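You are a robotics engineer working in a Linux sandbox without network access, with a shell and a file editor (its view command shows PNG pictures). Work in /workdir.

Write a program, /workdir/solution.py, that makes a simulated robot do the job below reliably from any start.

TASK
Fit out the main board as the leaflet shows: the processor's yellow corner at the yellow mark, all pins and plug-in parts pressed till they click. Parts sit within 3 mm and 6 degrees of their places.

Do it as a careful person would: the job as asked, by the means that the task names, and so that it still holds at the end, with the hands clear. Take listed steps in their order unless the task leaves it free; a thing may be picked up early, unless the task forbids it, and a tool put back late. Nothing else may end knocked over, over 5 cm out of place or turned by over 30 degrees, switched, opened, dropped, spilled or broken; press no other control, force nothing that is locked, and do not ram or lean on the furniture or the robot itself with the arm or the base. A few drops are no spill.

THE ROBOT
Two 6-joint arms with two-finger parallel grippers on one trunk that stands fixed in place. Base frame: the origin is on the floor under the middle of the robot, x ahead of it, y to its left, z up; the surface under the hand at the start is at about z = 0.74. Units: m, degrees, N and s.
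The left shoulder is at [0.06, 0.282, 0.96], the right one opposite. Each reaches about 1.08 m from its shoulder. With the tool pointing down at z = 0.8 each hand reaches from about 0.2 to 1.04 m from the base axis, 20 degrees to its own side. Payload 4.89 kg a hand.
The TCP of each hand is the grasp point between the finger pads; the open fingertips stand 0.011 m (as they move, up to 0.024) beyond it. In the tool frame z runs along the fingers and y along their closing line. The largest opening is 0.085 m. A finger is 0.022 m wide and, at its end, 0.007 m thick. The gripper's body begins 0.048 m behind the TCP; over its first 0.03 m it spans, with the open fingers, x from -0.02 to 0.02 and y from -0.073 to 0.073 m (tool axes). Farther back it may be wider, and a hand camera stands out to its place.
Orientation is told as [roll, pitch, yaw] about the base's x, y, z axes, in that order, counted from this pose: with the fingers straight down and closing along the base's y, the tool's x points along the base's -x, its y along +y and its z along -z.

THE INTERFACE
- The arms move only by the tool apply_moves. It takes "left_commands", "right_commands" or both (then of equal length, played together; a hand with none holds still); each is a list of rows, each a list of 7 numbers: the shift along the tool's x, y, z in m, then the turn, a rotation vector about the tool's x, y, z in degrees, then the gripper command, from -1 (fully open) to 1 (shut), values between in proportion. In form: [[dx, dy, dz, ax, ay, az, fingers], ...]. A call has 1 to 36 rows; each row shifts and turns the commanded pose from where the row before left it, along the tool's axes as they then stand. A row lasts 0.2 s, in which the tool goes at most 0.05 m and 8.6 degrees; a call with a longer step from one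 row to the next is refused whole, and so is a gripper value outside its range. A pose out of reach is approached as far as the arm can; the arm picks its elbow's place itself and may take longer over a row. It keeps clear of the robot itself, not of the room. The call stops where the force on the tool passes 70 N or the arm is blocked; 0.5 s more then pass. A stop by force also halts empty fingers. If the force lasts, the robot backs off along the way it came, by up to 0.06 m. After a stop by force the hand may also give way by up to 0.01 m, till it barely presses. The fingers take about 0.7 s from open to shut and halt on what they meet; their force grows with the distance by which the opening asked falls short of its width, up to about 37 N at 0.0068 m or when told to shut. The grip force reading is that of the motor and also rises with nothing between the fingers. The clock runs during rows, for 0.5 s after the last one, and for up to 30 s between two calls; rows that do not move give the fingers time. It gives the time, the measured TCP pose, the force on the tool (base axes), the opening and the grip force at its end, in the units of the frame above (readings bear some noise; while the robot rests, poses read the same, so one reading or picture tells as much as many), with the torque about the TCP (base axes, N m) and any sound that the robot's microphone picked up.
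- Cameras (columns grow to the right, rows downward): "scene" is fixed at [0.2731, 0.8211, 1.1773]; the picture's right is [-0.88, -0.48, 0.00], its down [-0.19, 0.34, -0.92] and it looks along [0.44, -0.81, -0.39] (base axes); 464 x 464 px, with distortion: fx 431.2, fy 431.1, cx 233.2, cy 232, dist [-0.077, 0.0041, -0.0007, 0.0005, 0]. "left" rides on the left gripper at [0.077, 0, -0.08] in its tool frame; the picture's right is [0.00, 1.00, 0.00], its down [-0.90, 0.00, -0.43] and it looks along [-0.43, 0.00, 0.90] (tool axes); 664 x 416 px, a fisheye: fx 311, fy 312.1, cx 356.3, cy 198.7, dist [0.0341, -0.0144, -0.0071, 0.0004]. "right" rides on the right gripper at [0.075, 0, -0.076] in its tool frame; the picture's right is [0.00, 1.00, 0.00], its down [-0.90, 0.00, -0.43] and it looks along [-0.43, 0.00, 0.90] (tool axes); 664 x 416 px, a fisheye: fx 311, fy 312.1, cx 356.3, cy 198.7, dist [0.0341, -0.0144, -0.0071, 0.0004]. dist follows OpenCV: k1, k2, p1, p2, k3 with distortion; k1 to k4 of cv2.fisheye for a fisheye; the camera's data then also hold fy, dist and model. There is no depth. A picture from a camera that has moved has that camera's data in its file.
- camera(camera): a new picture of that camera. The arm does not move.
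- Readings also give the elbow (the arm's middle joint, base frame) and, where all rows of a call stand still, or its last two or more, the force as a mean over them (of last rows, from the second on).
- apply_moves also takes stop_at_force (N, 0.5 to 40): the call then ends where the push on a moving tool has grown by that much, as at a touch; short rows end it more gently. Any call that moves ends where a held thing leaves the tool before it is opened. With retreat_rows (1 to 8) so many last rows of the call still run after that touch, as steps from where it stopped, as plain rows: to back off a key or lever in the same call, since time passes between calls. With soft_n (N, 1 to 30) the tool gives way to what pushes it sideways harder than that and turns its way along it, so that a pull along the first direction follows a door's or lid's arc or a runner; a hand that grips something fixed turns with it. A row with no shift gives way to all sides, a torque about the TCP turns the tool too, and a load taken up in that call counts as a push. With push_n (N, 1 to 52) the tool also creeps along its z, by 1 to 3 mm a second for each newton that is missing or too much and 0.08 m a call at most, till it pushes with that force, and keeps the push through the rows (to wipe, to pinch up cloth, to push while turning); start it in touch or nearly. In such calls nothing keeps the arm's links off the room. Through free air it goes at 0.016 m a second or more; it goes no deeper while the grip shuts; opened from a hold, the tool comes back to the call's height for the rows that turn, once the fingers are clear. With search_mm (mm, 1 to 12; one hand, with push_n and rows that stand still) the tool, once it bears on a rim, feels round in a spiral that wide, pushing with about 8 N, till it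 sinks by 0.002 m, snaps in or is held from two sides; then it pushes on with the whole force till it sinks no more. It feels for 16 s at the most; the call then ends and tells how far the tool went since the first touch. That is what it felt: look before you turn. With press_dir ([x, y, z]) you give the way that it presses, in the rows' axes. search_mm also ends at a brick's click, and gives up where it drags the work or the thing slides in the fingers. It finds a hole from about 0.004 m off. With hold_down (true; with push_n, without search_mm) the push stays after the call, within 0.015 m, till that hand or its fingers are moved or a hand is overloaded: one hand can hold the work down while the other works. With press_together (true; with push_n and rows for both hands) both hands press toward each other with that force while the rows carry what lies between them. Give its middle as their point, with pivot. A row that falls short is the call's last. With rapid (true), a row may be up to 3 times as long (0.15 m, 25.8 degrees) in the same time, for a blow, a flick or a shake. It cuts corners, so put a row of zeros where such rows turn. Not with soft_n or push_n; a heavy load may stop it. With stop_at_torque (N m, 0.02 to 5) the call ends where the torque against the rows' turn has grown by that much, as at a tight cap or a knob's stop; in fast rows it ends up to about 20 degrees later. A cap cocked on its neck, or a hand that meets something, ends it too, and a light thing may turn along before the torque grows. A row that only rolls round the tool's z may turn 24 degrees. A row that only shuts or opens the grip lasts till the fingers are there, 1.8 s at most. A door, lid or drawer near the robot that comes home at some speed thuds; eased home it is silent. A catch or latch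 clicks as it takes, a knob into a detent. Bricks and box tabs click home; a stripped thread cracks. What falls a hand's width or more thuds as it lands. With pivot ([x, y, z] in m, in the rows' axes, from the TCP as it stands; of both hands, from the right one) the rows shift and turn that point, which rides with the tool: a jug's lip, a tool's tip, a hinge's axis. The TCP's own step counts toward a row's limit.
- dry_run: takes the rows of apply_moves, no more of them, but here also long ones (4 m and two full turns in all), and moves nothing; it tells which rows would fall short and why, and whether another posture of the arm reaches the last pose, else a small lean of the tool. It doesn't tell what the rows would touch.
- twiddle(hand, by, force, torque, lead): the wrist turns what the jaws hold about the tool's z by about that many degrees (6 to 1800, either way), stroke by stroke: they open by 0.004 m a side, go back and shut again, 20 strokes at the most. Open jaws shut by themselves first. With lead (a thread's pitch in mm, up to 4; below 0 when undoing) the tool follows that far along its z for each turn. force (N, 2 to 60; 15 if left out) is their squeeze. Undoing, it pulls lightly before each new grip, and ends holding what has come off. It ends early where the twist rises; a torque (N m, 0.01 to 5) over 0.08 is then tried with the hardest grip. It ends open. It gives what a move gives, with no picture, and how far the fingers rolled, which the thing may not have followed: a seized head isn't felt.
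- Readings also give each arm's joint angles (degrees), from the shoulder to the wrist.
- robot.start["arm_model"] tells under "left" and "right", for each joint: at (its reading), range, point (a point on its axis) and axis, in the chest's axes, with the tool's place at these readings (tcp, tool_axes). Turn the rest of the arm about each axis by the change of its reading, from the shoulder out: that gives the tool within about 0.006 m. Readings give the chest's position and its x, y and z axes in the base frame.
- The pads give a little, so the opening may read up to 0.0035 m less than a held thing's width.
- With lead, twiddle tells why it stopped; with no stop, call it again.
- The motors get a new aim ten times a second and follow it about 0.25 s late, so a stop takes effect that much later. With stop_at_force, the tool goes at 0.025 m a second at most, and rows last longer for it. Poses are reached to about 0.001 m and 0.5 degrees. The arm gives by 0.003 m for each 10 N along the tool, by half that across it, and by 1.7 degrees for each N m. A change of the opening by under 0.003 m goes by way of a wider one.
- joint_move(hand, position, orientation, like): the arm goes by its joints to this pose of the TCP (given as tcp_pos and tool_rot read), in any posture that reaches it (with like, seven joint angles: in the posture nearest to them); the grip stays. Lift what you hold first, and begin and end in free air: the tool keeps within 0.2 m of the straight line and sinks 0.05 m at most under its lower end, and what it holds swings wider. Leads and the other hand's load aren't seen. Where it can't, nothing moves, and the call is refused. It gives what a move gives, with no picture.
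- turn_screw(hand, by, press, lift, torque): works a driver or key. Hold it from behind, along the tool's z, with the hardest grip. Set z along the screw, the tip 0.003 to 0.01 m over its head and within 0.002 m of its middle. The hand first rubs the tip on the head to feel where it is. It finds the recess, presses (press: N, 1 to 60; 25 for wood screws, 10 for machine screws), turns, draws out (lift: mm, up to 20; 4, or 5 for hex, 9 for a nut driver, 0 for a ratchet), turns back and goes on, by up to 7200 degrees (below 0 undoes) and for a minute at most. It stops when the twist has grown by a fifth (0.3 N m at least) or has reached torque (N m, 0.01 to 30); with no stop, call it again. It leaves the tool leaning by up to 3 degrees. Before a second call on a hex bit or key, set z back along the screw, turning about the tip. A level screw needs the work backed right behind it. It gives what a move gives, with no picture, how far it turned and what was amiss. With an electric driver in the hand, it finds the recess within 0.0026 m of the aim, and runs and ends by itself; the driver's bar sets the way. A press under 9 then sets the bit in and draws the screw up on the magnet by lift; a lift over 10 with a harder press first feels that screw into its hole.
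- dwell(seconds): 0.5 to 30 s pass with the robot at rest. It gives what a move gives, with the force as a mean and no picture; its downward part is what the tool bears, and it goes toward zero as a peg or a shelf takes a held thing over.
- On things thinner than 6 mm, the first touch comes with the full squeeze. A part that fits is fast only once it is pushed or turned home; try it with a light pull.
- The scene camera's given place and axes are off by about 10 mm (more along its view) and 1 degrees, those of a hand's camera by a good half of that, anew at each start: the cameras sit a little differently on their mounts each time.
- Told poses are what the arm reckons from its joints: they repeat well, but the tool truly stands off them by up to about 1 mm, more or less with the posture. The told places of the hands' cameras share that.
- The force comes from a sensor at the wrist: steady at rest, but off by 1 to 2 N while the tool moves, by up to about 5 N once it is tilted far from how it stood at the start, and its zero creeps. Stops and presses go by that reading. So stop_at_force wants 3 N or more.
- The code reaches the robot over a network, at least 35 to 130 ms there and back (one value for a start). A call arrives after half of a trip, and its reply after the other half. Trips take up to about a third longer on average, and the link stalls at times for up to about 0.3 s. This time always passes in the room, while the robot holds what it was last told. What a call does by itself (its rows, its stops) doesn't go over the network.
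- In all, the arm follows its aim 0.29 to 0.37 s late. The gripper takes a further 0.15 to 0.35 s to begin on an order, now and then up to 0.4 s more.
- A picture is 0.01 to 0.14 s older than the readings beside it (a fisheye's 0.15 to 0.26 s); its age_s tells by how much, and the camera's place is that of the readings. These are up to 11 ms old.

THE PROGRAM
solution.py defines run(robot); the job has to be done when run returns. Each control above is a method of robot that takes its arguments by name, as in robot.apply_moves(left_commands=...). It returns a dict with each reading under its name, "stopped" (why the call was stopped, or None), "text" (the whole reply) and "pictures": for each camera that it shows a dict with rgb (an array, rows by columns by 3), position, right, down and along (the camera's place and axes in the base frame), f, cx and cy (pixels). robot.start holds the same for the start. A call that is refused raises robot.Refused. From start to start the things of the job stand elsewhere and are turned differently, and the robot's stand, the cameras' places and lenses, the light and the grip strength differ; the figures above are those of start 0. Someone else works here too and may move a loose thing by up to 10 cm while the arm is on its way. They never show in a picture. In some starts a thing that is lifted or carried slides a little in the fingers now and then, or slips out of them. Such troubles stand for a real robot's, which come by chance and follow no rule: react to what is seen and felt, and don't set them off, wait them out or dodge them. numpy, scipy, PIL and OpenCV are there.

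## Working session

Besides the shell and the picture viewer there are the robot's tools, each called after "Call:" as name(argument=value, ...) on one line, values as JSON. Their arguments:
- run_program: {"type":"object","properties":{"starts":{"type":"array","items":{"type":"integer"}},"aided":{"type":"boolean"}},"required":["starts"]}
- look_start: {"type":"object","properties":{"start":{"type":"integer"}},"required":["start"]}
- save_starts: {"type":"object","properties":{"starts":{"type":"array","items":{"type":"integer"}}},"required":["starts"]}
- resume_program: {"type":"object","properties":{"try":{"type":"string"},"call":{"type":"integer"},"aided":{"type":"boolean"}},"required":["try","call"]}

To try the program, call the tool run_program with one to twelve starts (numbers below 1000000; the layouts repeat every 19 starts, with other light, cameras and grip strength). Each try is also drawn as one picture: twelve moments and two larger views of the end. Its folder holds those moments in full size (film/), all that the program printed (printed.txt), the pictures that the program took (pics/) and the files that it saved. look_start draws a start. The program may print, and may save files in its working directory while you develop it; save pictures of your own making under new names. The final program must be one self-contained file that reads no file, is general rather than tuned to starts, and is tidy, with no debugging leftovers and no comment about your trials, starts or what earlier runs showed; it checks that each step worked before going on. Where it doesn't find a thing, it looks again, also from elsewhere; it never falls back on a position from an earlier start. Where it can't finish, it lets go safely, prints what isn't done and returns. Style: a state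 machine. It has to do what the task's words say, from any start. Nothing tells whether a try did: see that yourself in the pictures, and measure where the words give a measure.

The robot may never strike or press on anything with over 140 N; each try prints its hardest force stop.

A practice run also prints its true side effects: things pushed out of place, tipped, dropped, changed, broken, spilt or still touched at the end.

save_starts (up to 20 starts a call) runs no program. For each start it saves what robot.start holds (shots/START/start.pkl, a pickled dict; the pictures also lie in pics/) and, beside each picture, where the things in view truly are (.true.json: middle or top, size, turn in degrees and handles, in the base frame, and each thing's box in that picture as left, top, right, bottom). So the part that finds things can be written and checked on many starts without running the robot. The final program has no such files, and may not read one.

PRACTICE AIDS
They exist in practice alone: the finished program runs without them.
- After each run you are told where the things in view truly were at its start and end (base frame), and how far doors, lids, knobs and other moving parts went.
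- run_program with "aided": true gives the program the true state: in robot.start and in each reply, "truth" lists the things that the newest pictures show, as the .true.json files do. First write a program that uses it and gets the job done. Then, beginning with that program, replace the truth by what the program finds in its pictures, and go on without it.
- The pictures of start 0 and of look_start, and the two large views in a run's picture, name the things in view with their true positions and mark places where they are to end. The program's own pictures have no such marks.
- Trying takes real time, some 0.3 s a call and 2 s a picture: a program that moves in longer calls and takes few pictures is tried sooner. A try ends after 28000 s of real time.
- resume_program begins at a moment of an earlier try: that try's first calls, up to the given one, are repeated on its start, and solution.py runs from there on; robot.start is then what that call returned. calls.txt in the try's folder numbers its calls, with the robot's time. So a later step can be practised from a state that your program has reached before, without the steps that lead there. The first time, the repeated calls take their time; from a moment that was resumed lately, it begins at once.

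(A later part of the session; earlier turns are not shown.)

```bash
cd /workdir && cat src/f_plans.py
```

```text
# ---------------------------------------------------------------- ways through the air

def arm_room(hand, tools, relief):
    """How far the arm stays above the things on the bench."""
    centres, radii = hand.arm(tools)
    centres = np.nan_to_num(centres)
    return np.min(centres[..., 2] - 0.8 * radii - relief.height(centres, 30), -1)


def strain(leeway):
    """The cost of a pose near the end of an arm's reach."""
    return np.where(leeway > 3, 3 * np.clip(1 - leeway / 20, 0, 1), np.inf)


def swept(hand, poses):
    """The way through some poses on which each joint turns evenly, in steps of one row."""
    way, joints = [poses[0]], hand.joints(np.array(poses))
    for first, last in zip(joints, joints[1:]):
        fine = hand.posture(np.linspace(first, last, 121))[0]
        rows = np.maximum(distance_between(fine[1:], fine[:-1]) / ROW_SHIFT, angle_between(fine[1:], fine[:-1]) / ROW_TURN)
        rows = np.r_[0, np.cumsum(rows)]
        shares = np.interp(np.linspace(0, rows[-1], int(rows[-1] * 1.05) + 2), rows, np.linspace(0, 1, 121))
        way += list(hand.posture(first + shares[1:, None] * (last - first))[0])
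    return way


def route(hand, goal, relief, other, margin=0.02):
    """A way to goal that rises straight up, keeps clear of all, and comes straight down; or None."""
    points, obstacle = hand.outline(), other.balls(other.pose)
    ends = np.array([hand.pose, goal])
    least_gap = min(margin, gap_between(hand.balls(ends), obstacle).min() - 3 * MM)
    lowest = carried(ends, points)[..., 2].min(1) - TABLE_Z
    needed = np.maximum(0.012 - relief.headroom(ends, points, 8), 0)
    near_by = pose((0.42, 0.15 * hand.side, 1.0)) @ DOWN
    levels = [0, 0.04] * int(np.linalg.norm((ends[0] - ends[1])[:2, 3]) < 0.03) + [0.06, 0.08, 0.11, 0.15, 0.2, 0.28]
    for detour, level in itertools.product(([], [near_by], [hand.home]), levels):
        tops = []
        for end, height in zip(ends, np.maximum(needed, level - lowest)):
            rising = lifted(end, np.linspace(0, height, 12))
            tops.append(rising[np.cumprod(hand.leeway(rising[1:]) > 0).sum()])
        if np.isnan(hand.joints(np.array(tops))).any():
            return None
        over = np.array(swept(hand, [tops[0], *detour, tops[1]]))
        way = np.array(divided([ends[0], tops[0]], 0.03)[1:] + list(over[1:]) + divided([tops[1], ends[1]], 0.025)[1:])
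        between = np.concatenate([over, [blend(A, B, 0.5) for A, B in zip(over, over[1:])]])
        if relief.headroom(between, points, 7).min() > 0.006 and arm_room(hand, over, relief).min() > 0.005 \
                and hand.leeway(over).min() > -20 and gap_between(hand.balls(way), obstacle).min() > least_gap:
            moving = (distance_between(way[1:], way[:-1]) > 1e-5) | (angle_between(way[1:], way[:-1]) > 0.01)
            return list(way[np.r_[distance_between(way[0], hand.pose) > 1e-5, moving]]) or [goal]
    return None


def viewpoints(hand, target, distance, elevation, relief, obstacle, near, unlike=(), subject=None, scene=()):
    """Tool poses from which a hand's camera sees a point, the best first.

    They are near to the tool pose near, and look from other sides than the eyes in unlike do.
    subject holds points and normals that should not be hidden by the scene.
    """
    count = 6000
    azimuth = RANDOM.uniform(0, 2 * np.pi, count)
    rise = np.clip(elevation + RANDOM.normal(size=count) * 14, 18, 90)
    reach, offset = RANDOM.uniform(0.95, 1.35, count), RANDOM.normal(size=(count, 2)).clip(-2, 2)
    outward = np.column_stack([np.cos(azimuth), np.sin(azimuth), np.tan(np.radians(rise - 1e-3))])
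    outward = unit(outward)
    rays = hand.lens.rays(hand.lens.centre + (0, -45) + offset * (60, 28))
    tools = frame(target + outward * (distance * reach)[:, None], -outward, RANDOM.normal(size=(count, 3))) \
        @ inverse(hand.lens.mount @ frame(np.zeros(3), rays, Y))
    turning = np.nan_to_num(np.abs(hand.joints(tools) - hand.joints(near)))
    cost = strain(hand.leeway(tools)) + ((rise - elevation) / 16) ** 2 + 4 * reach + 0.25 * dot(offset, offset) \
        + turning.max(1) / 70 + turning.sum(1) / 300
    for eye in unlike:
        towards = unit(eye - target)
        cost += 5 * dot(outward, towards) ** 4 + 6 * np.hypot(*towards[:2]) * np.cos(azimuth - np.radians(heading(towards))) ** 4
    points, free = hand.outline(), []
    for some in np.array_split(np.argsort(cost), 30):
        some = some[np.isfinite(cost[some])]
        if len(free) < 40 and len(some):
            some = some[(relief.headroom(tools[some], points, 8) > 0.02) & (arm_room(hand, tools[some], relief) > 0.02)]
            above = hand.joints(lifted(tools[some], np.clip(TABLE_Z + 0.14 - tools[some, 2, 3], 0, 1)))
            way_home = hand.posture(np.linspace(above, hand.joints(hand.home), 6)[:3])[0]
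            free += list(some[gap_between(hand.balls(np.array([tools[some], *way_home])), obstacle).min(0) > 0.022])
    order = np.array(free[:40], int)
    for index in order if subject else []:
        cost[index] += 8 * hidden_share((tools[index] @ hand.lens.mount)[:3, 3], *subject, scene)
    return tools[order[np.argsort(cost[order])]]


def hidden_share(eye, points, normals, scene):
    facing = np.maximum(dot(unit(eye - points), normals), 0) + 1e-6
    hidden = trace(scene, eye, unit(points - eye))[0] < np.linalg.norm(points - eye, axis=1) - MM
    return np.average(hidden, weights=facing)


# ---------------------------------------------------------------- ways to hold a part

# depth counts from the part's top to the fingertips, and cover from the middle of the contact to them.
GRIP = np.dtype([("tool", float, (4, 4))] + [(name, float) for name in "width depth cover risk lever gap shortfall cost".split()])
TIP_DEPTHS = np.array([3, 4.5, 6.2, 8, 10.3, 12.5, 16, 19.5, 23, 27, 32]) * MM
HALF_STRIP = 12.6 * MM
# From tight to roomy: the gap between an open finger and the part, the margin round it in cells, and the cost.
ROOMS = [(1.6 * MM, 0, 8.0), (2.5 * MM, 1, 4.0), (4 * MM, 2, 1.5), (6.5 * MM, 3, 0.0)]
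STEEPEST = 58
HAND_OVER_COST = 6.0


def pinches(shape, axes, faces):
    """The grips with the fingers along these axes; faces holds (x, z, least y, greatest y) across the shape."""
    x, y, z = apply(inverse(axes), shape.cloud).T
    step = max(3 * MM, shape.radius / 11)
    fine = np.arange(x.min() - 9 * MM, x.max() + 9 * MM, 0.5 * MM)
    growth = np.diff([np.ptp(y[np.abs(x - offset) < HALF_STRIP]) for offset in fine])
    beside_steps = np.r_[fine[:-1][growth > 3.5 * MM], fine[1:][growth < -3.5 * MM]]
    for offset in np.r_[np.arange(np.ceil((x.min() - 6 * MM) / step), (x.max() + 6 * MM) / step) * step, beside_steps]:
        strip = np.abs(x - offset) < HALF_STRIP
        top = z[np.abs(x - offset) < 21 * MM].min()
        tips = z[strip].min() + TIP_DEPTHS
        tips = tips[(tips < top + 34 * MM) & (tips < z[strip].max() + 4 * MM)]
        between = z[strip] < tips[:, None] + 1.2 * MM
        lows, highs = np.where(between, y[strip], 1).min(1), np.where(between, y[strip], -1).max(1)
        under = faces[np.abs(faces[:, 0] - offset) < 9.8 * MM]
        for tip, low, high in zip(tips, lows, highs):
            touch = under[(under[:, 1] < tip - 1.2 * MM) & (under[:, 2] < low + 0.35 * MM) & (under[:, 3] > high - 0.35 * MM), :2]
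            if len(touch) > 3 and 2 * EMPTY < high - low < WIDEST - 6 * MM:
                centre, spread = touch.mean(0), np.sqrt(touch.var(0).sum())
                if spread > 0.8 * MM and tip - centre[1] < 18 * MM:
                    risk = (8 * MM + 0.25 * np.linalg.norm(centre)) / spread + 3 * (high - low < MM) \
                        + abs(centre[0] - offset) / 0.008 + max(0, tip - centre[1] - 9 * MM) / 0.004
                    middle = apply(axes, (centre[0], (low + high) / 2, centre[1]))
                    tool = axes @ pose((offset, (low + high) / 2, tip - finger_reach(high - low)))
                    yield tool, high - low, tip - top, tip - centre[1], risk, np.hypot(*middle[:2]), 0, 0, 0


def rolled(grips, side):
    """The grips with the hand leaning over, so that one finger reaches deeper than the other."""
    tips = pose(np.outer(side * grips["width"] / 2, Y) + np.outer(finger_reach(grips["width"]), Z))
    grips = grips.copy()
    grips["tool"] = grips["tool"] @ tips @ turn(X, -10 * side) @ inverse(tips)
    grips["risk"] += 3
    return grips


@functools.lru_cache(maxsize=2)
def grips_of(kind):
    """All the ways in which the fingers can hold a part; tool is the tool's pose in the part's frame."""
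    shape, rows, far = kind.shape, [], 100.0
    span = np.arange(-shape.radius, shape.radius, max(0.7 * MM, shape.radius / 45))
    grid = np.stack(np.meshgrid(span, [0.0], span), -1).reshape(-1, 3)
    for closing in kind.closings:
        base = frame(shape.middle, Z if abs(closing[2]) < 0.5 else X, closing)
        low, high = [side * (far - shape.cast(apply(base, side * far * Y), unit(grid - side * far * Y) @ base[:3, :3].T)[0])
                     for side in (-1, 1)]
        hit = np.isfinite(low) & np.isfinite(high)
        for R in turn(Y, np.arange(0, 360, 15)):
            rows += pinches(shape, base @ R, np.column_stack([(grid[hit] @ R[:3, :3])[:, ::2], low[hit], high[hit]]))
    grips = np.array(rows, GRIP)
    by_edges = grips[(grips["width"] > 0.04) & (np.abs(grips["tool"][:, 0, 2]) > 0.9) & kind.card]
    grips = np.concatenate([grips, rolled(by_edges, 1), rolled(by_edges, -1)])
    turned = grips.copy()
    turned["tool"] = grips["tool"] @ turn(Z, 180)
    return np.concatenate([grips, turned])


def with_twins(kind, grips):
    """The grips once for each twin of the part."""
    twins = np.tile(grips, (len(kind.twins), 1))
    twins["tool"] = kind.twins[:, None] @ grips["tool"]
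    return twins


def hand_room(tools, opening, relief, margin, sparse=1):
    """How far a gripper stays above the things on the bench."""
    fingers, body = [points[::sparse] for points in hand_points(round(opening / MM))]
    return np.minimum(relief.headroom(tools, fingers, margin), relief.headroom(tools, body, margin + 2) - 4 * MM)


def rated(hand, grips, T, relief, allowance=0.0):
    """The grips with their cost and gap for a part at T, and by how much, up to allowance, the hand has to stay higher."""
    grips = grips.copy()
    flat = grips.reshape(-1)
    tools = T @ flat["tool"]
    tilt, slope = np.degrees(np.arccos(np.clip(-tools[:, 2, 2], -1, 1))), np.abs(tools[:, 2, 1])
    cost = (tilt / 28) ** 2 + 20 * slope ** 2 + np.maximum(-hand.side * tools[:, 1, 3], 0) / 0.1
    alive = np.nonzero((tilt < STEEPEST) & (slope < 0.45))[0]
    clear = backed(tools[alive], flat["depth"][alive] + 0.012)
    cost[alive] += strain(np.minimum(hand.leeway(tools[alive]), hand.leeway(lifted(clear, 0.03))))
    alive = alive[np.isfinite(cost[alive]) & (arm_room(hand, tools[alive], relief) > 0.01)]
    flat["cost"] = np.inf
    for gap, margin, price in ROOMS:
        room = np.full(len(flat), -np.inf)
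        for width in np.unique(np.round(flat["width"][alive], 3)):
            group = alive[np.round(flat["width"][alive], 3) == width]
            room[group] = np.inf if width + 2 * gap < WIDEST + MM else -np.inf
            for spread, share, sparse in ((1, 0, 12), (1, 0, 1), (0, 0, 3), (1, 0.6, 3), (1, 1.3, 3)):
                group = group[room[group] > 0.5 * MM - allowance]
                poses, opening = backed(tools[group], flat["depth"][group] * share), min(width + 2 * gap * spread, WIDEST)
                room[group] = np.minimum(room[group], hand_room(poses, opening, relief, margin, sparse))
        alive = alive[room[alive] > 0.5 * MM - allowance]
        shortfall = np.maximum(0.5 * MM - room[alive], 0)
        total = cost[alive] + price + np.clip(1 - room[alive] / (3 * MM), 0, 1) + (shortfall > 0) + shortfall / (2 * MM)
        better = total < flat["cost"][alive]
        for field, values in (("cost", total), ("shortfall", shortfall), ("gap", 0 * total + gap)):
            flat[field][alive[better]] = values[better]
    return grips


def shallowness(cover):
    """The cost of a grip whose fingertips reach only so far past the middle of the contact."""
    return (6.5 * MM / (np.maximum(cover, 0) + 0.5 * MM)) ** 2


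def pickings(hand, kind, T, relief):
    """The grips by which a hand can take a part that lies at T; one row for each twin."""
    grips = rated(hand, with_twins(kind, grips_of(kind)), T, relief, 1.5 * MM)
    grips["cost"] += grips["risk"] + shallowness(grips["cover"] - grips["shortfall"])
    return grips


def seatings(hand, kind, grips, seat, relief):
    """For each grip, the twin of it by which a hand can best bring a part to its seat."""
    twins = rated(hand, with_twins(kind, grips), seat, relief, kind.allowance)
    tools = seat @ twins["tool"]
    twins["cost"] += (twins["risk"] + shallowness(twins["cover"])) / 2 + twins["lever"] / (5 * MM) \
        + 1.5 * np.maximum(-tools[..., 2, 0], 0)
    if not kind.push:
        twins["cost"] += np.linalg.norm(twins["tool"][..., :2, 3], axis=-1) / MM + 100 * (1 + tools[..., 2, 2])
    return twins[twins["cost"].argmin(0), np.arange(len(grips))]


def pressing(kind):
    """The ways to set the closed fingertips on top of a part; they stay off a button."""
    size = np.ptp(kind.shape.corners, axis=0)
    along, opening = X if size[0] >= size[1] else Y, kind.button + 3 * MM if kind.button else 0.0
    x, y, z = apply(inverse(frame(np.zeros(3), Z, along)), kind.shape.cloud).T
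    top = z[(np.abs(x) < 8 * MM) & (np.abs(np.abs(y) - opening / 2 - 3 * MM) < 3.2 * MM)].max()
    return np.array([(frame((top + finger_reach(opening)) * Z, -Z, side * along), opening, 0.01, 0.01, 0, 0, 0, 0, 0)
                     for side in (-1, 1)], GRIP)


def putting_down(hand, kind, grip, rested, relief):
    """The pose in which a held part can be put down on a free spot, best as it had rested before, and the rated grip."""
    spots = np.mgrid[0.42:0.85:0.01, -0.3:0.3:0.01, TABLE_Z:1].reshape(3, -1).T
    cost = np.linalg.norm(spots[:, :2] - (0.52, 0.1 * hand.side), axis=1)
    for beyond in (0.01, 0.03, 0.06):
        cost += relief.height(spots, int((kind.shape.radius + beyond) / relief.CELL)) > TABLE_Z + MM
    rests = np.concatenate([rested[None]] + [(group[:, None] @ kind.twins).reshape(-1, 4, 4) for group in kind.rests])
    poses = YAWS[::4, None] @ rests
    poses[..., :3, 3] = spots[cost.argmin()] - poses[..., :3, :3] @ kind.shape.middle
    poses[..., 2, 3] += TABLE_Z - carried(poses, kind.shape.tips)[..., 2].min(-1)
    grips = np.full(poses.shape[:2], grip)
    grips["tool"] = poses @ grip["tool"]
    grips = rated(hand, grips, np.eye(4), relief, 0.012)
    cost = grips["cost"] + angle_between(grips["tool"], hand.pose) / 60 + 4 * (np.arange(len(rests)) > 0) + 4 * kind.odd(poses)
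    if not np.isfinite(cost.min()):
        raise Setback(f"the {kind.name} cannot be put down as it is held")
    best = np.unravel_index(cost.argmin(), cost.shape)
    return poses[best], grips[best]


def crowding(points, relief):
    """How much stands round some points, higher than they are."""
    return sum(np.clip(relief.height(points, margin) - points[..., 2], 0, 0.01).mean(-1) for margin in (3, 8, 16)) / MM


def nudging(hands, kind, T, relief):
    """How the closed fingertips can drag a part to where it is easier to take: (hand, tool, shift), or None."""
    cloud, own = apply(T, kind.shape.cloud), Relief([(kind.shape, T)])
    middle, points = apply(T, kind.shape.middle), thinned(cloud, 4 * MM)
    spots = np.vstack([middle, RANDOM.choice(points, 11) * 0.7 + middle * 0.3])
    tools = np.array([pose(spot) @ yaw @ DOWN for spot in spots for yaw in YAWS[::6]])
    tools = lifted(tools, -hand_room(tools, 0, own, 0))
    awkward = np.linalg.norm(tools[:, :2, 3] - middle[:2], axis=1) / 0.01
    strokes, sunk = [], min(relief.headroom(T[None], kind.shape.cloud, 0)[0], 0)
    for way in YAWS[RANDOM.integers(4)::4, :3, 0]:
        usable = np.ones(len(tools), bool)
        for length in np.arange(0, 0.04 + kind.shape.radius, 3 * MM):
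            move = pose(way * length)
            usable &= hand_room(move @ tools, 0, relief, 1) > 0.5 * MM
            if not usable.any() or relief.headroom((move @ T)[None], kind.shape.cloud, 0)[0] < sunk - 2 * MM:
                break
            if length > 5 * MM:
                strokes.append((crowding(apply(move, points), relief) + length / 0.03 + RANDOM.random(), move, usable.copy()))
    for _, move, usable in sorted(strokes, key=lambda stroke: stroke[0]):
        costs = np.array([strain(np.minimum(hand.leeway(lifted(tools, 0.04)), hand.leeway(move @ tools)))
                          + angle_between(tools, hand.pose) / 120 - 4 * hand.side * middle[1] for hand in hands])
        costs += np.where(usable, awkward, np.inf)
        if np.isfinite(costs.min()):
            which, index = np.unravel_index(costs.argmin(), costs.shape)
            return hands[which], tools[index], move[:3, 3]
    return None


def varied(grips, count):
    """The cheapest grips, leaving out those much like a cheaper one."""
    grips = grips[np.isfinite(grips["cost"])]
    grips, chosen = grips[np.argsort(grips["cost"])], []
    while len(grips) and len(chosen) < count:
        chosen.append(grips[0])
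        best = grips["tool"][0]
        grips = grips[(distance_between(grips["tool"], best) > 4 * MM) | (angle_between(grips["tool"], best) > 20)]
    return np.array(chosen, GRIP)


def hands_apart(tool, opening, others, other_opening, sparse=1):
    """For each of the other tool poses: how far that gripper stays from this one."""
    points = carried(inverse(tool) @ others, np.vstack(hand_points(round(other_opening / MM)))[::sparse])
    near = hand_shape(round(opening, 3)).clearance(points.reshape(-1, 3), 0.008)
    return near.reshape(points.shape[:-1]).min(-1)


def hand_over_room(given, taken):
    """How far the grippers stay apart while one comes and shuts, and the other opens and leaves."""
    rooms = []
    for still, moving in ((given, taken), (taken, given)):
        way = backed(moving["tool"], np.array([0, 0.01, 0.02, 0.035, 0.055, 0.08]))
        rooms += [hands_apart(still["tool"], still["width"], way, min(moving["width"] + 2 * PASSING_GAP, WIDEST)).min(),
                  hands_apart(still["tool"], still["width"], way[:1], moving["width"]).min()]
    return min(rooms)


PASSING_GAP, LEAST_PASSING_ROOM = 5 * MM, 2.5 * MM
MEETING_POSES = np.array([pose(place) @ turn(Z, yaw) @ turn(Y, pitch) @ turn(X, roll) @ DOWN
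                          for place in itertools.product((0.42, 0.54), (-0.08, 0.08), (0.86, 0.94))
                          for yaw in range(-40, 41, 20) for pitch in range(-60, 41, 20) for roll in range(-30, 31, 15)])


def meeting(giver, taker, given, taken, relief):
    """Where a part should be while it changes hands, or None."""
    first, second = given["tool"], taken["tool"]
    middle = frame((first[:3, 3] + second[:3, 3]) / 2, first[:3, 2] + second[:3, 2] + 0.05 * first[:3, 0],
                   (second[:3, 2] - first[:3, 2]) * giver.side)
    poses = MEETING_POSES @ inverse(middle)
    cost = 8 * poses[:, 2, 3] + angle_between(MEETING_POSES, DOWN) / 60
    for hand, tool in ((giver, first), (taker, second)):
        cost += strain(np.minimum(hand.leeway(poses @ tool), hand.leeway(backed(poses @ tool, 0.1))))
    for T in poses[np.argsort(cost)[:min(60, np.isfinite(cost).sum())]]:
        rooms = [min(arm_room(hand, T @ tool, relief), hand_room((T @ tool)[None], WIDEST, relief, 8)[0] - 0.03)
                 for hand, tool in ((giver, first), (taker, second))]
        if min(rooms) > 0.02 and gap_between(giver.arm(T @ first), taker.arm(T @ second)) > 0.025:
            return T
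    return None


class Plan:
    """How a part is taken and, if it has to change hands, where and by which grip."""

    def __init__(self, hand, grip, cost, taken=None, meeting_pose=None):
        self.hand, self.grip, self.cost, self.taken, self.meeting = hand, grip, cost, taken, meeting_pose


def hand_over_plan(giver, taker, kind, picks, seats, relief):
    """The cheapest way to pass a part from one of the picking grips to one of the seating grips, or None."""
    takes = varied(with_twins(kind, seats)[::max(1, len(kind.twins) // 4)].ravel(), 160)
    pairs = []
    for given in varied(picks.ravel(), 40):
        if len(pairs) > 30 and given["cost"] + takes["cost"][0] > sorted(pair[0] for pair in pairs)[10]:
            break
        room = np.full(len(takes), -1.0)
        for width in np.unique(np.round(takes["width"], 3)):
            group = (np.round(takes["width"], 3) == width) & (takes["tool"][:, :3, 2] @ given["tool"][:3, 2] < 0.6)
            room[group] = hands_apart(given["tool"], given["width"], takes["tool"][group], width + 2 * PASSING_GAP, 6)
        cost = np.where(room > LEAST_PASSING_ROOM, given["cost"] + takes["cost"] + (8 * MM - room) / (1.5 * MM), np.inf)
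        pairs += [(cost[k], given, takes[k]) for k in np.argsort(cost)[:5] if np.isfinite(cost[k])]
    best = None
    for least, given, taken in sorted(pairs, key=lambda pair: pair[0])[:60]:
        if best and least + HAND_OVER_COST > best.cost:
            break
        room = hand_over_room(given, taken)
        cost = given["cost"] + taken["cost"] + (8 * MM - room) / (1.5 * MM) + HAND_OVER_COST
        if room > LEAST_PASSING_ROOM and (best is None or cost < best.cost):
            T = meeting(giver, taker, given, taken, relief)
            best = best if T is None else Plan(giver, given, cost, taken, T)
    return best


def best_plan(hands, kind, picks, seats, relief):
    """The cheapest plan, or None; picks and seats hold the rated grips of each hand."""
    plans = []
    for hand, pick in picks.items():
        cost = pick["cost"] + seats[hand]["cost"]
        index = np.unravel_index(cost.argmin(), cost.shape)
        if np.isfinite(cost[index]):
            plans.append(Plan(hand, pick[index], cost[index]))
    for giver, taker in itertools.permutations(hands):
        least = picks[giver]["cost"].min() + seats[taker]["cost"].min() + HAND_OVER_COST if giver in picks else np.inf
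        if least < min([plan.cost for plan in plans], default=np.inf):
            plans += filter(None, [hand_over_plan(giver, taker, kind, picks[giver], seats[taker], relief)])
    return min(plans, key=lambda plan: plan.cost, default=None)
```

Call:
run_program(starts=[1,5,9], aided=true)

```text
start 1: the program ran to its end; ended at 360 s after 169 calls; force stops 0; side effects: none; picture: runs/016_start1/film.png
truly, at the start (base frame, m): main board middle [0.579, 0.036, 0.759], turned -92.0 degrees; processor middle [0.703, -0.132, 0.759], turned 0.0 degrees; finned cooler middle [0.683, -0.272, 0.761], turned 0.0 degrees; push pin middle [0.618, -0.126, 0.766], turned 90.0 degrees; push pin middle [0.504, -0.155, 0.747], turned -71.0 degrees; push pin middle [0.654, -0.161, 0.751], turned -138.0 degrees; push pin middle [0.604, -0.224, 0.751], turned -53.0 degrees; memory card middle [0.54, -0.182, 0.761], turned -90.0 degrees; memory card middle [0.575, -0.183, 0.761], turned -90.0 degrees; sound card middle [0.771, 0.335, 0.742], turned -56.0 degrees; network card middle [0.713, 0.204, 0.75], turned 148.0 degrees; square heat sink middle [0.759, 0.012, 0.75], turned -30.0 degrees; narrow heat sink middle [0.625, 0.349, 0.755], turned 152.0 degrees; disk module middle [0.586, 0.316, 0.766], turned -90.0 degrees; security module middle [0.587, 0.266, 0.76], turned -90.0 degrees; boot stick middle [0.587, 0.216, 0.766], turned -90.0 degrees
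truly, at the end (base frame, m): main board middle [0.579, 0.036, 0.759], turned -92.0 degrees; processor middle [0.703, -0.132, 0.759], turned 0.0 degrees; finned cooler middle [0.683, -0.272, 0.761], turned 0.0 degrees; push pin middle [0.618, -0.126, 0.766], turned 90.0 degrees; push pin middle [0.502, -0.152, 0.747], turned -76.0 degrees; push pin middle [0.653, -0.162, 0.751], turned -136.0 degrees; push pin middle [0.605, -0.225, 0.751], turned -54.0 degrees; memory card middle [0.54, -0.182, 0.761], turned -90.0 degrees; memory card middle [0.575, -0.183, 0.761], turned -90.0 degrees; sound card middle [0.772, 0.339, 0.742], turned -53.0 degrees; network card middle [0.713, 0.204, 0.75], turned 148.0 degrees; square heat sink middle [0.764, 0.01, 0.75], turned -30.0 degrees; narrow heat sink middle [0.625, 0.349, 0.755], turned 152.0 degrees; disk module middle [0.586, 0.316, 0.766], turned -90.0 degrees; security module middle [0.587, 0.266, 0.76], turned -90.0 degrees; boot stick middle [0.587, 0.216, 0.766], turned -90.0 degrees
Not done: processor, cooler, push pin, push pin, push pin, push pin, narrow heat sink, square heat sink, switch, buzzer, coin cell, disk module, boot stick, security module, memory card, memory card, sound card, network card

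start 5: the program ran to its end; ended at 407 s after 184 calls; force stops 0; side effects: none; picture: runs/016_start5/film.png
truly, at the start (base frame, m): main board middle [0.67, 0.09, 0.759], turned -90.0 degrees; processor middle [0.753, -0.081, 0.759], turned 0.0 degrees; finned cooler middle [0.753, -0.163, 0.762], turned -90.0 degrees; push pin middle [0.431, 0.02, 0.746], turned -60.0 degrees; push pin middle [0.683, -0.135, 0.751], turned 115.0 degrees; push pin middle [0.533, -0.163, 0.746], turned 40.0 degrees; push pin middle [0.504, -0.17, 0.746], turned -1.0 degrees; memory card middle [0.591, -0.134, 0.761], turned -90.0 degrees; memory card middle [0.626, -0.134, 0.761], turned -90.0 degrees; sound card middle [0.779, 0.394, 0.746], turned 15.0 degrees; network card middle [0.496, 0.287, 0.742], turned -42.0 degrees; square heat sink middle [0.833, 0.021, 0.75], turned -163.0 degrees; narrow heat sink middle [0.829, 0.154, 0.751], turned -61.0 degrees; disk module middle [0.666, 0.377, 0.766], turned -88.0 degrees; security module middle [0.668, 0.327, 0.76], turned -88.0 degrees; boot stick middle [0.67, 0.277, 0.766], turned -88.0 degrees
truly, at the end (base frame, m): main board middle [0.604, 0.092, 0.759], turned -90.0 degrees; processor middle [0.753, -0.081, 0.759], turned 0.0 degrees; finned cooler middle [0.753, -0.163, 0.762], turned -90.0 degrees; push pin middle [0.425, 0.029, 0.747], turned 118.0 degrees; push pin middle [0.685, -0.135, 0.752], turned 114.0 degrees; push pin middle [0.538, -0.159, 0.746], turned -143.0 degrees; push pin middle [0.499, -0.171, 0.746], turned -1.0 degrees; memory card middle [0.591, -0.134, 0.761], turned -90.0 degrees; memory card middle [0.626, -0.134, 0.761], turned -90.0 degrees; sound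 card middle [0.788, 0.397, 0.746], turned 15.0 degrees; network card middle [0.493, 0.282, 0.742], turned -42.0 degrees; square heat sink middle [0.829, 0.025, 0.75], turned -163.0 degrees; narrow heat sink middle [0.829, 0.148, 0.751], turned -61.0 degrees; disk module middle [0.666, 0.377, 0.766], turned -88.0 degrees; security module middle [0.668, 0.327, 0.76], turned -88.0 degrees; boot stick middle [0.67, 0.277, 0.766], turned -88.0 degrees
Not done: processor, cooler, push pin, push pin, push pin, push pin, narrow heat sink, square heat sink, switch, buzzer, coin cell, disk module, boot stick, security module, memory card, memory card, sound card, network card

start 9: the program ran to its end; ended at 384 s after 182 calls; force stops 0; side effects: none; picture: runs/016_start9/film.png
truly, at the start (base frame, m): main board middle [0.62, 0.04, 0.759], turned -90.0 degrees; processor middle [0.746, -0.14, 0.759], turned 1.0 degrees; finned cooler middle [0.523, -0.157, 0.76], turned 0.0 degrees; push pin middle [0.661, -0.091, 0.746], turned 83.0 degrees; push pin middle [0.65, -0.204, 0.751], turned 157.0 degrees; push pin middle [0.696, -0.174, 0.751], turned -56.0 degrees; push pin middle [0.704, -0.269, 0.751], turned -161.0 degrees; memory card middle [0.585, -0.196, 0.761], turned -89.0 degrees; memory card middle [0.62, -0.195, 0.761], turned -89.0 degrees; sound card middle [0.787, 0.252, 0.741], turned -95.0 degrees; network card middle [0.623, 0.305, 0.749], turned -96.0 degrees; square heat sink middle [0.763, 0.003, 0.75], turned 140.0 degrees; narrow heat sink middle [0.419, 0.042, 0.751], turned 38.0 degrees; disk module middle [0.573, 0.339, 0.766], turned -96.0 degrees; security module middle [0.568, 0.289, 0.76], turned -96.0 degrees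; boot stick middle [0.563, 0.239, 0.766], turned -96.0 degrees
truly, at the end (base frame, m): main board middle [0.62, 0.04, 0.759], turned -90.0 degrees; processor middle [0.746, -0.14, 0.759], turned 1.0 degrees; finned cooler middle [0.523, -0.157, 0.76], turned 0.0 degrees; push pin middle [0.66, -0.093, 0.746], turned 82.0 degrees; push pin middle [0.652, -0.205, 0.751], turned 157.0 degrees; push pin middle [0.705, -0.187, 0.752], turned 131.0 degrees; push pin middle [0.706, -0.269, 0.752], turned -158.0 degrees; memory card middle [0.585, -0.196, 0.761], turned -89.0 degrees; memory card middle [0.62, -0.195, 0.761], turned -89.0 degrees; sound card middle [0.784, 0.251, 0.741], turned -95.0 degrees; network card middle [0.623, 0.305, 0.749], turned -96.0 degrees; square heat sink middle [0.77, -0.001, 0.75], turned 140.0 degrees; narrow heat sink middle [0.414, 0.043, 0.751], turned 38.0 degrees; disk module middle [0.573, 0.339, 0.766], turned -96.0 degrees; security module middle [0.568, 0.289, 0.76], turned -96.0 degrees; boot stick middle [0.563, 0.239, 0.766], turned -96.0 degrees
Not done: processor, cooler, push pin, push pin, push pin, push pin, narrow heat sink, square heat sink, switch, buzzer, coin cell, disk module, boot stick, security module, memory card, memory card, sound card, network card
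```

```bash
cd /workdir && grep NUDGED runs/016_*/log.txt | cut -c1-200; grep -A12 "NUDGE " runs/016_start9/log.txt | cut -c1-220 | head -60
```

```text
runs/016_start1/log.txt:  140.2 #67 NUDGED sound card wanted (1.3 5.0 0.0) got (1.0 3.7 -0.4)
runs/016_start1/log.txt:  161.4 #79 NUDGED network card wanted (3.8 4.1 0.0) got (-0.7 0.1 -0.2)
runs/016_start1/log.txt:  184.1 #91 NUDGED narrow heat sink wanted (14.5 0.6 0.0) got (0.2 0.4 -0.3)
runs/016_start1/log.txt:  230.8 #106 NUDGED square heat sink wanted (5.1 -2.9 0.0) got (3.8 -2.9 0.3)
runs/016_start1/log.txt:  254.0 #118 NUDGED switch wanted (-3.0 4.5 0.0) got (-3.8 4.6 -0.5)
runs/016_start1/log.txt:  277.9 #131 NUDGED push pin wanted (-14.0 10.6 0.0) got (-2.7 3.2 -0.0)
runs/016_start1/log.txt:  302.2 #143 NUDGED push pin wanted (12.0 -20.6 0.0) got (0.2 -0.0 -0.1)
runs/016_start1/log.txt:  325.4 #155 NUDGED push pin wanted (8.0 2.7 0.0) got (0.0 0.4 -0.6)
runs/016_start1/log.txt:  350.5 #167 NUDGED buzzer wanted (5.5 0.7 0.0) got (5.1 0.4 0.1)
runs/016_start5/log.txt:  136.6 #66 NUDGED sound card wanted (13.7 3.1 0.0) got (8.8 3.5 -0.1)
runs/016_start5/log.txt:  164.7 #79 NUDGED network card wanted (-2.5 -5.3 0.0) got (-3.1 -5.0 -0.5)
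runs/016_start5/log.txt:  188.3 #91 NUDGED narrow heat sink wanted (0.3 -5.2 0.0) got (0.3 -5.9 -0.2)
runs/016_start5/log.txt:  235.2 #106 NUDGED square heat sink wanted (-3.8 3.8 0.0) got (-3.9 3.9 -0.3)
runs/016_start5/log.txt:  263.0 #119 NUDGED switch wanted (-0.1 6.3 0.0) got (-5.9 19.6 -4.7)
runs/016_start5/log.txt:  299.5 #133 NUDGED push pin wanted (-0.6 6.0 0.0) got (-5.2 9.3 -0.1)
runs/016_start5/log.txt:  325.8 #146 NUDGED push pin wanted (12.0 9.6 0.0) got (5.8 4.4 0.5)
runs/016_start5/log.txt:  350.2 #158 NUDGED push pin wanted (-8.8 1.7 0.0) got (-5.4 -1.0 -0.4)
runs/016_start5/log.txt:  372.7 #170 NUDGED push pin wanted (11.2 17.1 0.0) got (1.7 -0.3 -0.5)
runs/016_start5/log.txt:  398.1 #182 NUDGED buzzer wanted (0.2 5.2 0.0) got (0.2 4.8 -0.4)
runs/016_start9/log.txt:  136.5 #67 NUDGED sound card wanted (-4.8 -2.1 0.0) got (-3.8 -1.2 -0.3)
runs/016_start9/log.txt:  158.3 #79 NUDGED network card wanted (7.6 3.7 0.0) got (0.3 0.5 -0.3)
runs/016_start9/log.txt:  181.0 #91 NUDGED narrow heat sink wanted (-4.7 0.7 0.0) got (-4.6 1.0 0.3)
runs/016_start9/log.txt:  211.4 #105 NUDGED square heat sink wanted (7.4 -4.1 0.0) got (7.2 -3.8 -0.2)
runs/016_start9/log.txt:  253.6 #120 NUDGED switch wanted (4.1 3.9 0.0) got (4.5 2.7 0.0)
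runs/016_start9/log.txt:  278.0 #132 NUDGED push pin wanted (17.8 -20.6 0.0) got (9.2 -12.6 0.1)
runs/016_start9/log.txt:  301.8 #144 NUDGED push pin wanted (11.6 -9.6 0.0) got (-0.3 -1.9 -0.1)
runs/016_start9/log.txt:  326.8 #156 NUDGED push pin wanted (-2.5 -4.3 0.0) got (0.3 -0.4 -0.3)
runs/016_start9/log.txt:  349.7 #168 NUDGED push pin wanted (5.4 -3.5 0.0) got (0.1 -0.7 0.3)
runs/016_start9/log.txt:  375.6 #180 NUDGED buzzer wanted (4.5 -7.2 0.0) got (4.4 -7.1 0.3)
  120.7 #58   NUDGE  
  123.3 #59      l 3 {} moved (0.0 0.1 0.0)  F (-0.7 0.0 0.7) op 0.0/0.0  
  127.6 #61      l 7 {'stop_at_force': 3} moved (1.3 -0.2 -12.4)  F (0.0 0.3 1.2) op 0.0/0.0 stopped in row 7 (left hand): TOUCH; the commanded pose now lies on the row's line, as far along as th 
  128.8 #62      l 3 {'push_n': 4, 'soft_n': 6} moved (-4.8 -2.1 -0.2)  F (1.6 0.7 3.9) op 0.0/0.0  
  136.5 #67    sight True  (1.0 0.9 -0.3)(-0.1 0.3 -0.2) ev2 score 0.38/498 truth(0.1 -0.3 -1.5) tilt 89/90
  136.5 #67 NUDGED sound card wanted (-4.8 -2.1 0.0) got (-3.8 -1.2 -0.3)
  144.5 #71    sight True  (0.3 0.2 1.3)(0.2 0.9 -0.3) ev3 score 0.47/261 truth(-0.0 -0.7 -1.0) tilt 89/90
  144.5 #71   NUDGE  
  149.8 #73      l 7 {'stop_at_force': 3} moved (-0.6 -0.2 -12.5)  F (0.5 -0.1 1.3) op 0.0/0.0 stopped in row 7 (left hand): TOUCH; the commanded pose now lies on the row's line, as far along as th 
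  151.3 #74      l 4 {'push_n': 4, 'soft_n': 6} moved (7.6 3.7 -0.7)  F (-1.9 -0.3 3.1) op 0.0/0.0  
  158.3 #79    sight True  (-7.3 -3.2 -0.3)(-0.4 -1.6 -0.1) ev4 score 0.39/375 truth(-0.3 -1.1 -0.7) tilt 90/90
  158.3 #79 NUDGED network card wanted (7.6 3.7 0.0) got (0.3 0.5 -0.3)
  166.8 #83    sight True  (1.0 0.5 1.6)(1.6 -2.6 -0.1) ev5 score 0.54/511 truth(-0.6 -0.5 -0.7) tilt 3/0
  166.8 #83   NUDGE  
  172.2 #85      l 7 {'stop_at_force': 3} moved (-1.0 0.8 -12.0)  F (0.0 -0.6 0.8) op 0.0/0.0 stopped in row 7 (left hand): TOUCH; the commanded pose now lies on the row's line, as far along as th 
  173.5 #86      l 3 {'push_n': 4, 'soft_n': 6} moved (-4.7 0.7 0.1)  F (2.4 0.3 4.6) op 0.0/0.0  
  181.0 #91    sight True  (0.1 0.3 0.3)(-0.0 0.7 0.3) ev6 score 0.57/502 truth(-1.1 -0.5 -0.9) tilt 2/0
  181.0 #91 NUDGED narrow heat sink wanted (-4.7 0.7 0.0) got (-4.6 1.0 0.3)
  190.6 #95    sight True  (-0.2 0.6 0.7)(-0.2 0.7 0.1) ev7 score 0.73/563 truth(-0.1 0.0 -0.4) tilt 0/0
  190.6 #95   NUDGE  
  194.0 #96      r 3 {} moved (-0.1 0.2 -0.1)  F (-0.8 -0.1 0.7) op 0.0/0.0  
  198.4 #98      r 7 {'stop_at_force': 3} moved (-1.1 -0.2 -13.0)  F (0.5 0.9 0.9) op 0.0/0.0 stopped in row 7 (right hand): TOUCH; the commanded pose now lies on the row's line, as far along as t 
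  199.8 #99      r 4 {'push_n': 4, 'soft_n': 6} moved (7.4 -4.1 -0.3)  F (-1.4 1.2 3.8) op 0.0/0.0  
  211.4 #105    sight True  (-0.2 0.3 -0.2)(-0.1 -0.3 -0.1) ev8 score 0.71/588 truth(-0.3 -0.2 -0.1) tilt 0/0
  211.4 #105 NUDGED square heat sink wanted (7.4 -4.1 0.0) got (7.2 -3.8 -0.2)
  222.1 #108      off by (-3.5 2.3 -0.9)(-0.3 -0.2 -0.2)
  225.0 #110    sight True  (0.5 0.7 0.8)(2.1 0.2 -0.6) ev9 score 0.58/194 truth(-0.5 0.1 -0.1) tilt 3/0
  225.0 #110   NUDGE  
  234.7 #112      off by (1.7 0.9 3.8)(0.4 -0.1 -0.2)
  236.8 #113      r 8 {'stop_at_force': 3} moved (-1.2 -0.8 -16.6)  F (0.7 -0.2 1.6) op 0.0/0.0 stopped in row 8 (right hand): TOUCH; the commanded pose now lies on the row's line, as far along as t 
  238.1 #114      r 3 {'push_n': 4, 'soft_n': 6} moved (4.1 3.9 -0.1)  F (-0.7 -0.9 4.5) op 0.0/0.0  
  253.6 #120    sight True  (0.4 -1.2 0.0)(-1.0 -3.8 1.0) ev10 score 0.63/243 truth(-1.0 0.4 -0.1) tilt 3/0
  253.6 #120 NUDGED switch wanted (4.1 3.9 0.0) got (4.5 2.7 0.0)
  261.9 #124    sight True  (0.1 0.4 1.1)(7.0 4.6 0.2) ev11 score 0.49/150 truth(-0.2 -0.4 -0.8) tilt 92/90
  261.9 #124   NUDGE  
  268.4 #126      r 7 {'stop_at_force': 3} moved (0.5 0.3 -14.1)  F (0.0 0.1 0.8) op 0.0/0.0 stopped in row 7 (right hand): TOUCH; the commanded pose now lies on the row's line, as far along as t 
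  270.7 #127      r 8 {'push_n': 4, 'soft_n': 6} moved (17.8 -20.6 -1.0)  F (0.6 1.4 3.9) op 0.0/0.0  
  278.0 #132    sight True  (-8.6 8.0 0.1)(-9.7 -4.6 6.2) ev12 score 0.51/150 truth(-0.5 -0.8 0.1) tilt 89/90
  278.0 #132 NUDGED push pin wanted (17.8 -20.6 0.0) got (9.2 -12.6 0.1)
  286.7 #136    sight True  (0.1 0.5 0.7)(0.1 0.6 -0.0) ev13 score 0.58/141 truth(-0.3 0.1 -0.6) tilt 91/90
  286.7 #136   NUDGE  
  292.4 #138      r 7 {'stop_at_force': 3} moved (-0.8 0.0 -12.2)  F (-0.2 -0.5 0.7) op 0.0/0.0 stopped in row 7 (right hand): TOUCH; the commanded pose now lies on the row's line, as far along as t 
  294.1 #139      r 5 {'push_n': 4, 'soft_n': 6} moved (11.6 -9.6 -3.6)  F (-1.7 1.2 3.9) op 0.0/0.0  
  301.8 #144    sight True  (-11.9 7.7 -0.1)(78.7 -11.2 0.6) ev14 score 0.55/146 truth(-1.0 -0.0 -0.5) tilt 90/90
  301.8 #144 NUDGED push pin wanted (11.6 -9.6 0.0) got (-0.3 -1.9 -0.1)
  311.4 #148    sight True  (1.6 0.1 0.7)(2.1 4.5 -0.4) ev15 score 0.48/145 truth(0.5 -0.1 -0.8) tilt 91/90
  311.4 #148   NUDGE  
  318.1 #150      r 7 {'stop_at_force': 3} moved (-0.3 -0.4 -12.5)  F (-0.1 0.0 0.4) op 0.0/0.0 stopped in row 7 (right hand): TOUCH; the commanded pose now lies on the row's line, as far along as t 
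  319.3 #151      r 3 {'push_n': 4, 'soft_n': 6} moved (-2.5 -4.3 -0.1)  F (0.8 1.7 3.7) op 0.0/0.0  
  326.8 #156    sight True  (2.8 3.9 -0.3)(-3.1 -8.0 0.3) ev16 score 0.47/158 truth(0.3 0.4 -0.5) tilt 90/90
  326.8 #156 NUDGED push pin wanted (-2.5 -4.3 0.0) got (0.3 -0.4 -0.3)
  335.2 #160    sight True  (1.7 0.6 0.6)(-1.7 4.2 -0.0) ev17 score 0.52/145 truth(0.4 1.0 -0.3) tilt 90/90
  335.2 #160   NUDGE  
  341.4 #162      r 7 {'stop_at_force': 3} moved (-0.1 0.0 -12.9)  F (0.3 0.2 0.3) op 0.0/0.0 stopped in row 7 (right hand): TOUCH; the commanded pose now lies on the row's line, as far along as t 
  342.7 #163      r 3 {'push_n': 4, 'soft_n': 6} moved (5.4 -3.5 -0.4)  F (-0.4 0.8 3.8) op 0.0/0.0  
  349.7 #168    sight True  (-5.3 2.8 0.3)(-6.3 18.3 3.1) ev18 score 0.50/145 truth(0.3 0.7 0.4) tilt 90/90
  349.7 #168 NUDGED push pin wanted (5.4 -3.5 0.0) got (0.1 -0.7 0.3)
  360.4 #172    sight True  (-0.2 0.1 1.9)(-0.6 2.8 -2.1) ev19 score 0.49/105
  360.4 #172   NUDGE  
  366.3 #174      l 7 {'stop_at_force': 3} moved (-0.3 0.9 -12.0)  F (0.4 0.1 1.0) op 0.0/0.0 stopped in row 7 (left hand): TOUCH; the commanded pose now lies on the row's line, as far along as th 
```

```bash
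cd /workdir && cat src/e_arms.py | sed -n 95,300p; cat dev/t_stock.py; sed -n 1,60p dev/lib.py | cut -c1-200 | grep -n "^def "; grep -n "^def " dev/lib.py | cut -c1-160
```

```text
            np.concatenate([[radius] * count for _, _, radius, count in limbs])

    def arm(self, tools):
        return self.posture(self.joints(tools))[1:]

    def balls(self, tools):
        """The centres and radii of balls that fill the arm, the gripper and its load."""
        half, tip = max(self.opening, self.asked) / MM / 2, finger_reach(self.opening) / MM
        own = [(0, 0, -80, 48), (79, 0, -93, 26), (55, 0, -115, 22), (-43, 0, -102, 29)] \
            + [(0, side * (half + out), tip - back, radius) for side in (-1, 1) for out, back, radius in ((14, 48, 27), (5, 14, 18))]
        own = np.array(own) * MM
        if self.load:
            centres, radii = self.load.shape.balls
            own = np.vstack([own, np.column_stack([apply(self.load.local, centres), radii])])
        centres, radii = self.arm(tools)
        return np.concatenate([centres, carried(tools, own[:, :3])], -2), np.r_[radii, own[:, 3]]

    def outline(self):
        """Points that roughly fence in the gripper and its load, in the tool frame."""
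        points = [p for opening in (self.opening, self.asked) for p in hand_points(round(opening / MM))]
        if self.load:
            points.append(apply(self.load.local, self.load.shape.cloud))
        points = np.vstack(points)
        return thinned(points[np.argsort(-points[:, 2])], 14 * MM)

    def leeway(self, tools):
        """How many degrees the joint nearest to its limit has left; below zero the pose is out of reach."""
        joints = self.joints(tools)
        left = np.minimum(joints - JOINT_RANGES[:, 0], JOINT_RANGES[:, 1] - joints).min(-1)
        ends = carried(tools, np.array([(0, 0, -TOOL_LENGTH), (0, 0, 0), (0.06, 0, -0.09)]))
        return np.where(np.hypot(ends[..., 0], ends[..., 1]).min(-1) > TRUNK_RADIUS + 0.06, np.nan_to_num(left, nan=-99), -99)


def gap_between(one, other):
    """The least distance between two sets of balls."""
    (A, a), (B, b) = one, other
    squares = dot(A, A)[..., None] + dot(B, B)[..., None, :] - 2 * A @ B.swapaxes(-1, -2)
    return np.nan_to_num(np.min(np.sqrt(np.abs(squares)) - a[:, None] - b, (-1, -2)), nan=-1)


def divided(poses, step):
    """The same way with poses put in between, so that no step is too long."""
    way = [poses[0]]
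    for A, B in zip(poses, poses[1:]):
        count = max(1, int(np.ceil(max(distance_between(A, B) / step, angle_between(A, B) / ROW_TURN))))
        way += [blend(A, B, (k + 1) / count) for k in range(count)]
    return way


class Rig:
    """The robot's controls, in terms of poses in the base frame."""

    def __init__(self, robot):
        self.robot = robot
        self.hands = [Hand(name, robot.start) for name in ("left", "right")]
        self.clicked = False

    def other(self, hand):
        return self.hands[hand is self.hands[0]]

    def play(self, hand, way, rest=1, step=ROW_SHIFT, **options):
        """Moves a hand through a list of poses and rests for some rows; gives why it stopped, if it did."""
        way = divided([hand.pose, *way], step)
        steps = [inverse(A) @ B for A, B in zip(way, way[1:])] + [np.eye(4)] * rest
        fingers = float(np.clip(1 - 2 * hand.asked / WIDEST, -1, 1))
        rows = [[*map(float, T[:3, 3]), *map(float, np.degrees(rotation_vector(T))), fingers] for T in steps]
        opening, stopped = hand.opening, None
        for first in range(0, len(rows), MOST_ROWS):
            stopped = self.send(hand, rows[first:first + MOST_ROWS], **options)
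            if stopped:
                break
        if hand.load and hand.opening < opening - 0.5 * MM:
            self.send(hand, [[0.0] * 6 + [fingers]] * 4)
        for one in self.hands:
            if one.load and one.opening < EMPTY:
                raise Slipped(f"the {one.load.kind.name} slipped out of the fingers")
        return stopped

    def send(self, hand, rows, **options):
        try:
            reply = self.robot.apply_moves(**{hand.name + "_commands": rows}, **options)
        except self.robot.Refused as refusal:
            raise Setback(f"a move was refused: {refusal}") from None
        for one in self.hands:
            one.read(reply)
        for sound in re.findall(r"\b(snap|click|pop)", " ".join(re.findall(r"heard:.*", reply["text"]))):
            self.clicked = sound != "pop"
        return reply["stopped"]

    def move(self, hand, way, rest=1, step=ROW_SHIFT):
        """A move through free air, which has to arrive."""
        stopped = self.play(hand, way, rest, step)
        if stopped or distance_between(hand.pose, way[-1]) > 0.012 or angle_between(hand.pose, way[-1]) > 4:
            raise Setback(f"the {hand.name} hand fell short: {stopped}")

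    def feel(self, hand, way, force, step=0.005):
        """A move that ends at a touch; gives by how much it fell short."""
        self.play(hand, way, step=step, stop_at_force=force)
        return distance_between(hand.pose, way[-1])

    def push(self, hand, direction, force, rows, way=(), **options):
        """Keeps up a push while the hand goes its way, if any, and then rests for some rows."""
        along = [float(share) for share in direction @ hand.pose[:3, :3]]
        self.play(hand, way, rows, 0.004, push_n=force, press_dir=along, **options)

    def ease(self, hand, goal):
        """A short move that always takes up the play in the joints from the same side."""
        before = hand.posture(hand.joints(lifted(goal, 5 * MM)) + (0.15, 0, 0, 0, 0.3, 0.3))[0]
        self.move(hand, [before, before, goal], rest=2, step=0.008)

    def withdraw(self, hand):
        if hand.exit is not None:
            goal, hand.exit = hand.exit, None
            self.play(hand, [goal], rest=2, step=0.008)

    def open_to(self, hand, opening):
        hand.asked = min(opening, WIDEST)
        self.play(hand, [], rest=3)

    def picture(self, hand):
        other = self.other(hand)
        rgb = self.robot.camera(camera=hand.name)["pictures"][hand.name]["rgb"]
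        loads = [(one.load.shape, one.load.pose) for one in self.hands if one.load]
        return View(rgb, hand.lens, hand.pose, hand.opening, [(hand_shape(other.opening), other.pose), *loads])
exec(open('/workdir/dev/lib.py').read())
_search=search; LOG=[]
def search(kind,*a,**k):
    f=_search(kind,*a,**k); LOG.append((kind.name,f)); return f
def benchof(e):
    sc=e['scene']; b=Bench(sc[0][1]); b.leaflets=[Thing(LEAFLET,sc[1][1])]; return b
AB={'push pin':'pin','memory card':'mem','narrow heat sink':'nhs','square heat sink':'shs'}
for a in sys.argv[1:]:
    run,i=(a+':0').split(':')[:2]; e=loadev(run,int(i)); b=benchof(e); LOG.clear(); t0=time.time()
    b.take_stock(e['views'],[n for n,_ in STEPS]); out=[]
    for n,f in LOG:
        if f is None: out.append(AB.get(n,n[:4])+' NONE'); continue
        sh=[PARTS[n].shape] if n in PARTS else [BOARD]+TRAYS
        d=min([np.linalg.norm(apply(T,s.middle)-apply(f.pose,s.middle)) for s,T in e['scene'] if s in sh],default=9)
        if f.score<0.36 or f.merit<0.42 or d>0.003 or n=='carrier': out.append('%s %.2f/%.2f%s'%(AB.get(n,n[:4]),f.score,f.merit,' d%.0f'%(d*1e3) if d>0.003 else ''))
    print(run,'%.0fs'%(time.time()-t0),'; '.join(out),flush=True)
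5:def told_place(p): return frame(p['position'],p['along'],p['down'])
6:def toolpose(st,h): return pose(st[h+'_tcp_pos'],Rotation.from_euler('xyz',st[h+'_tool_rot'],degrees=True).as_matrix()@DOWN[:3,:3])
7:def mklens(start,h):
10:def save(f,im): cv2.imwrite('/workdir/v/'+f,im[...,::-1] if im.ndim==3 else im)
11:def tile(ims,cols):
15:def draw(view,items,centre=None,half=None,size=480,gam=0.7,around=(),box=None,text=''):
29:def show6(T): return np.r_[T[:3,3]*1e3,np.degrees(rotation_vector(T))]
30:def logviews(run,start):
35:def baviews(run,start):
43:def facefit(shape,obs,reach=3,only=None,prior=1.5,quiet=False):
5:def told_place(p): return frame(p['position'],p['along'],p['down'])
6:def toolpose(st,h): return pose(st[h+'_tcp_pos'],Rotation.from_euler('xyz',st[h+'_tool_rot'],degrees=True).as_matrix()@DOWN[:3,:3])
7:def mklens(start,h):
10:def save(f,im): cv2.imwrite('/workdir/v/'+f,im[...,::-1] if im.ndim==3 else im)
11:def tile(ims,cols):
15:def draw(view,items,centre=None,half=None,size=480,gam=0.7,around=(),box=None,text=''):
29:def show6(T): return np.r_[T[:3,3]*1e3,np.degrees(rotation_vector(T))]
30:def logviews(run,start):
35:def baviews(run,start):
43:def facefit(shape,obs,reach=3,only=None,prior=1.5,quiet=False):
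88:def srun(s): return ('007' if s<10 else '008')+f'_start{s}'
89:def struth(s):
94:def boardpose(tr):
96:def mounterr(l): return show6(inverse(l.told)@l.mount)
98:def survey(s):
102:def orthov(V,c,w,h,res,z=0.748,pw=30,step=0.05):
117:def shown(s,run='009'):
123:def rectv(v,T,xr,yr,res,step=10,gam=0.7,text=''):
137:def handfix(v):
141:def tri(vs,pts,off,half,size):
148:def showviews(s,name):
153:def truescene(s,V,B):
162:def shape_of(n):
165:def unnamed(sc): return [(shape_of(n),T) for n,T in sc]
167:def runlens(run,h):
173:def picfiles(run):
177:def evview(run,r):
180:def events(run): return pickle.load(open(f'/workdir/runs/{run}/events.pkl','rb'))
181:def loadev(run,i):
185:def evpics(run,i,half=None,size=400,extra=False,T=None):
188:def evhands(e,start=0):
```

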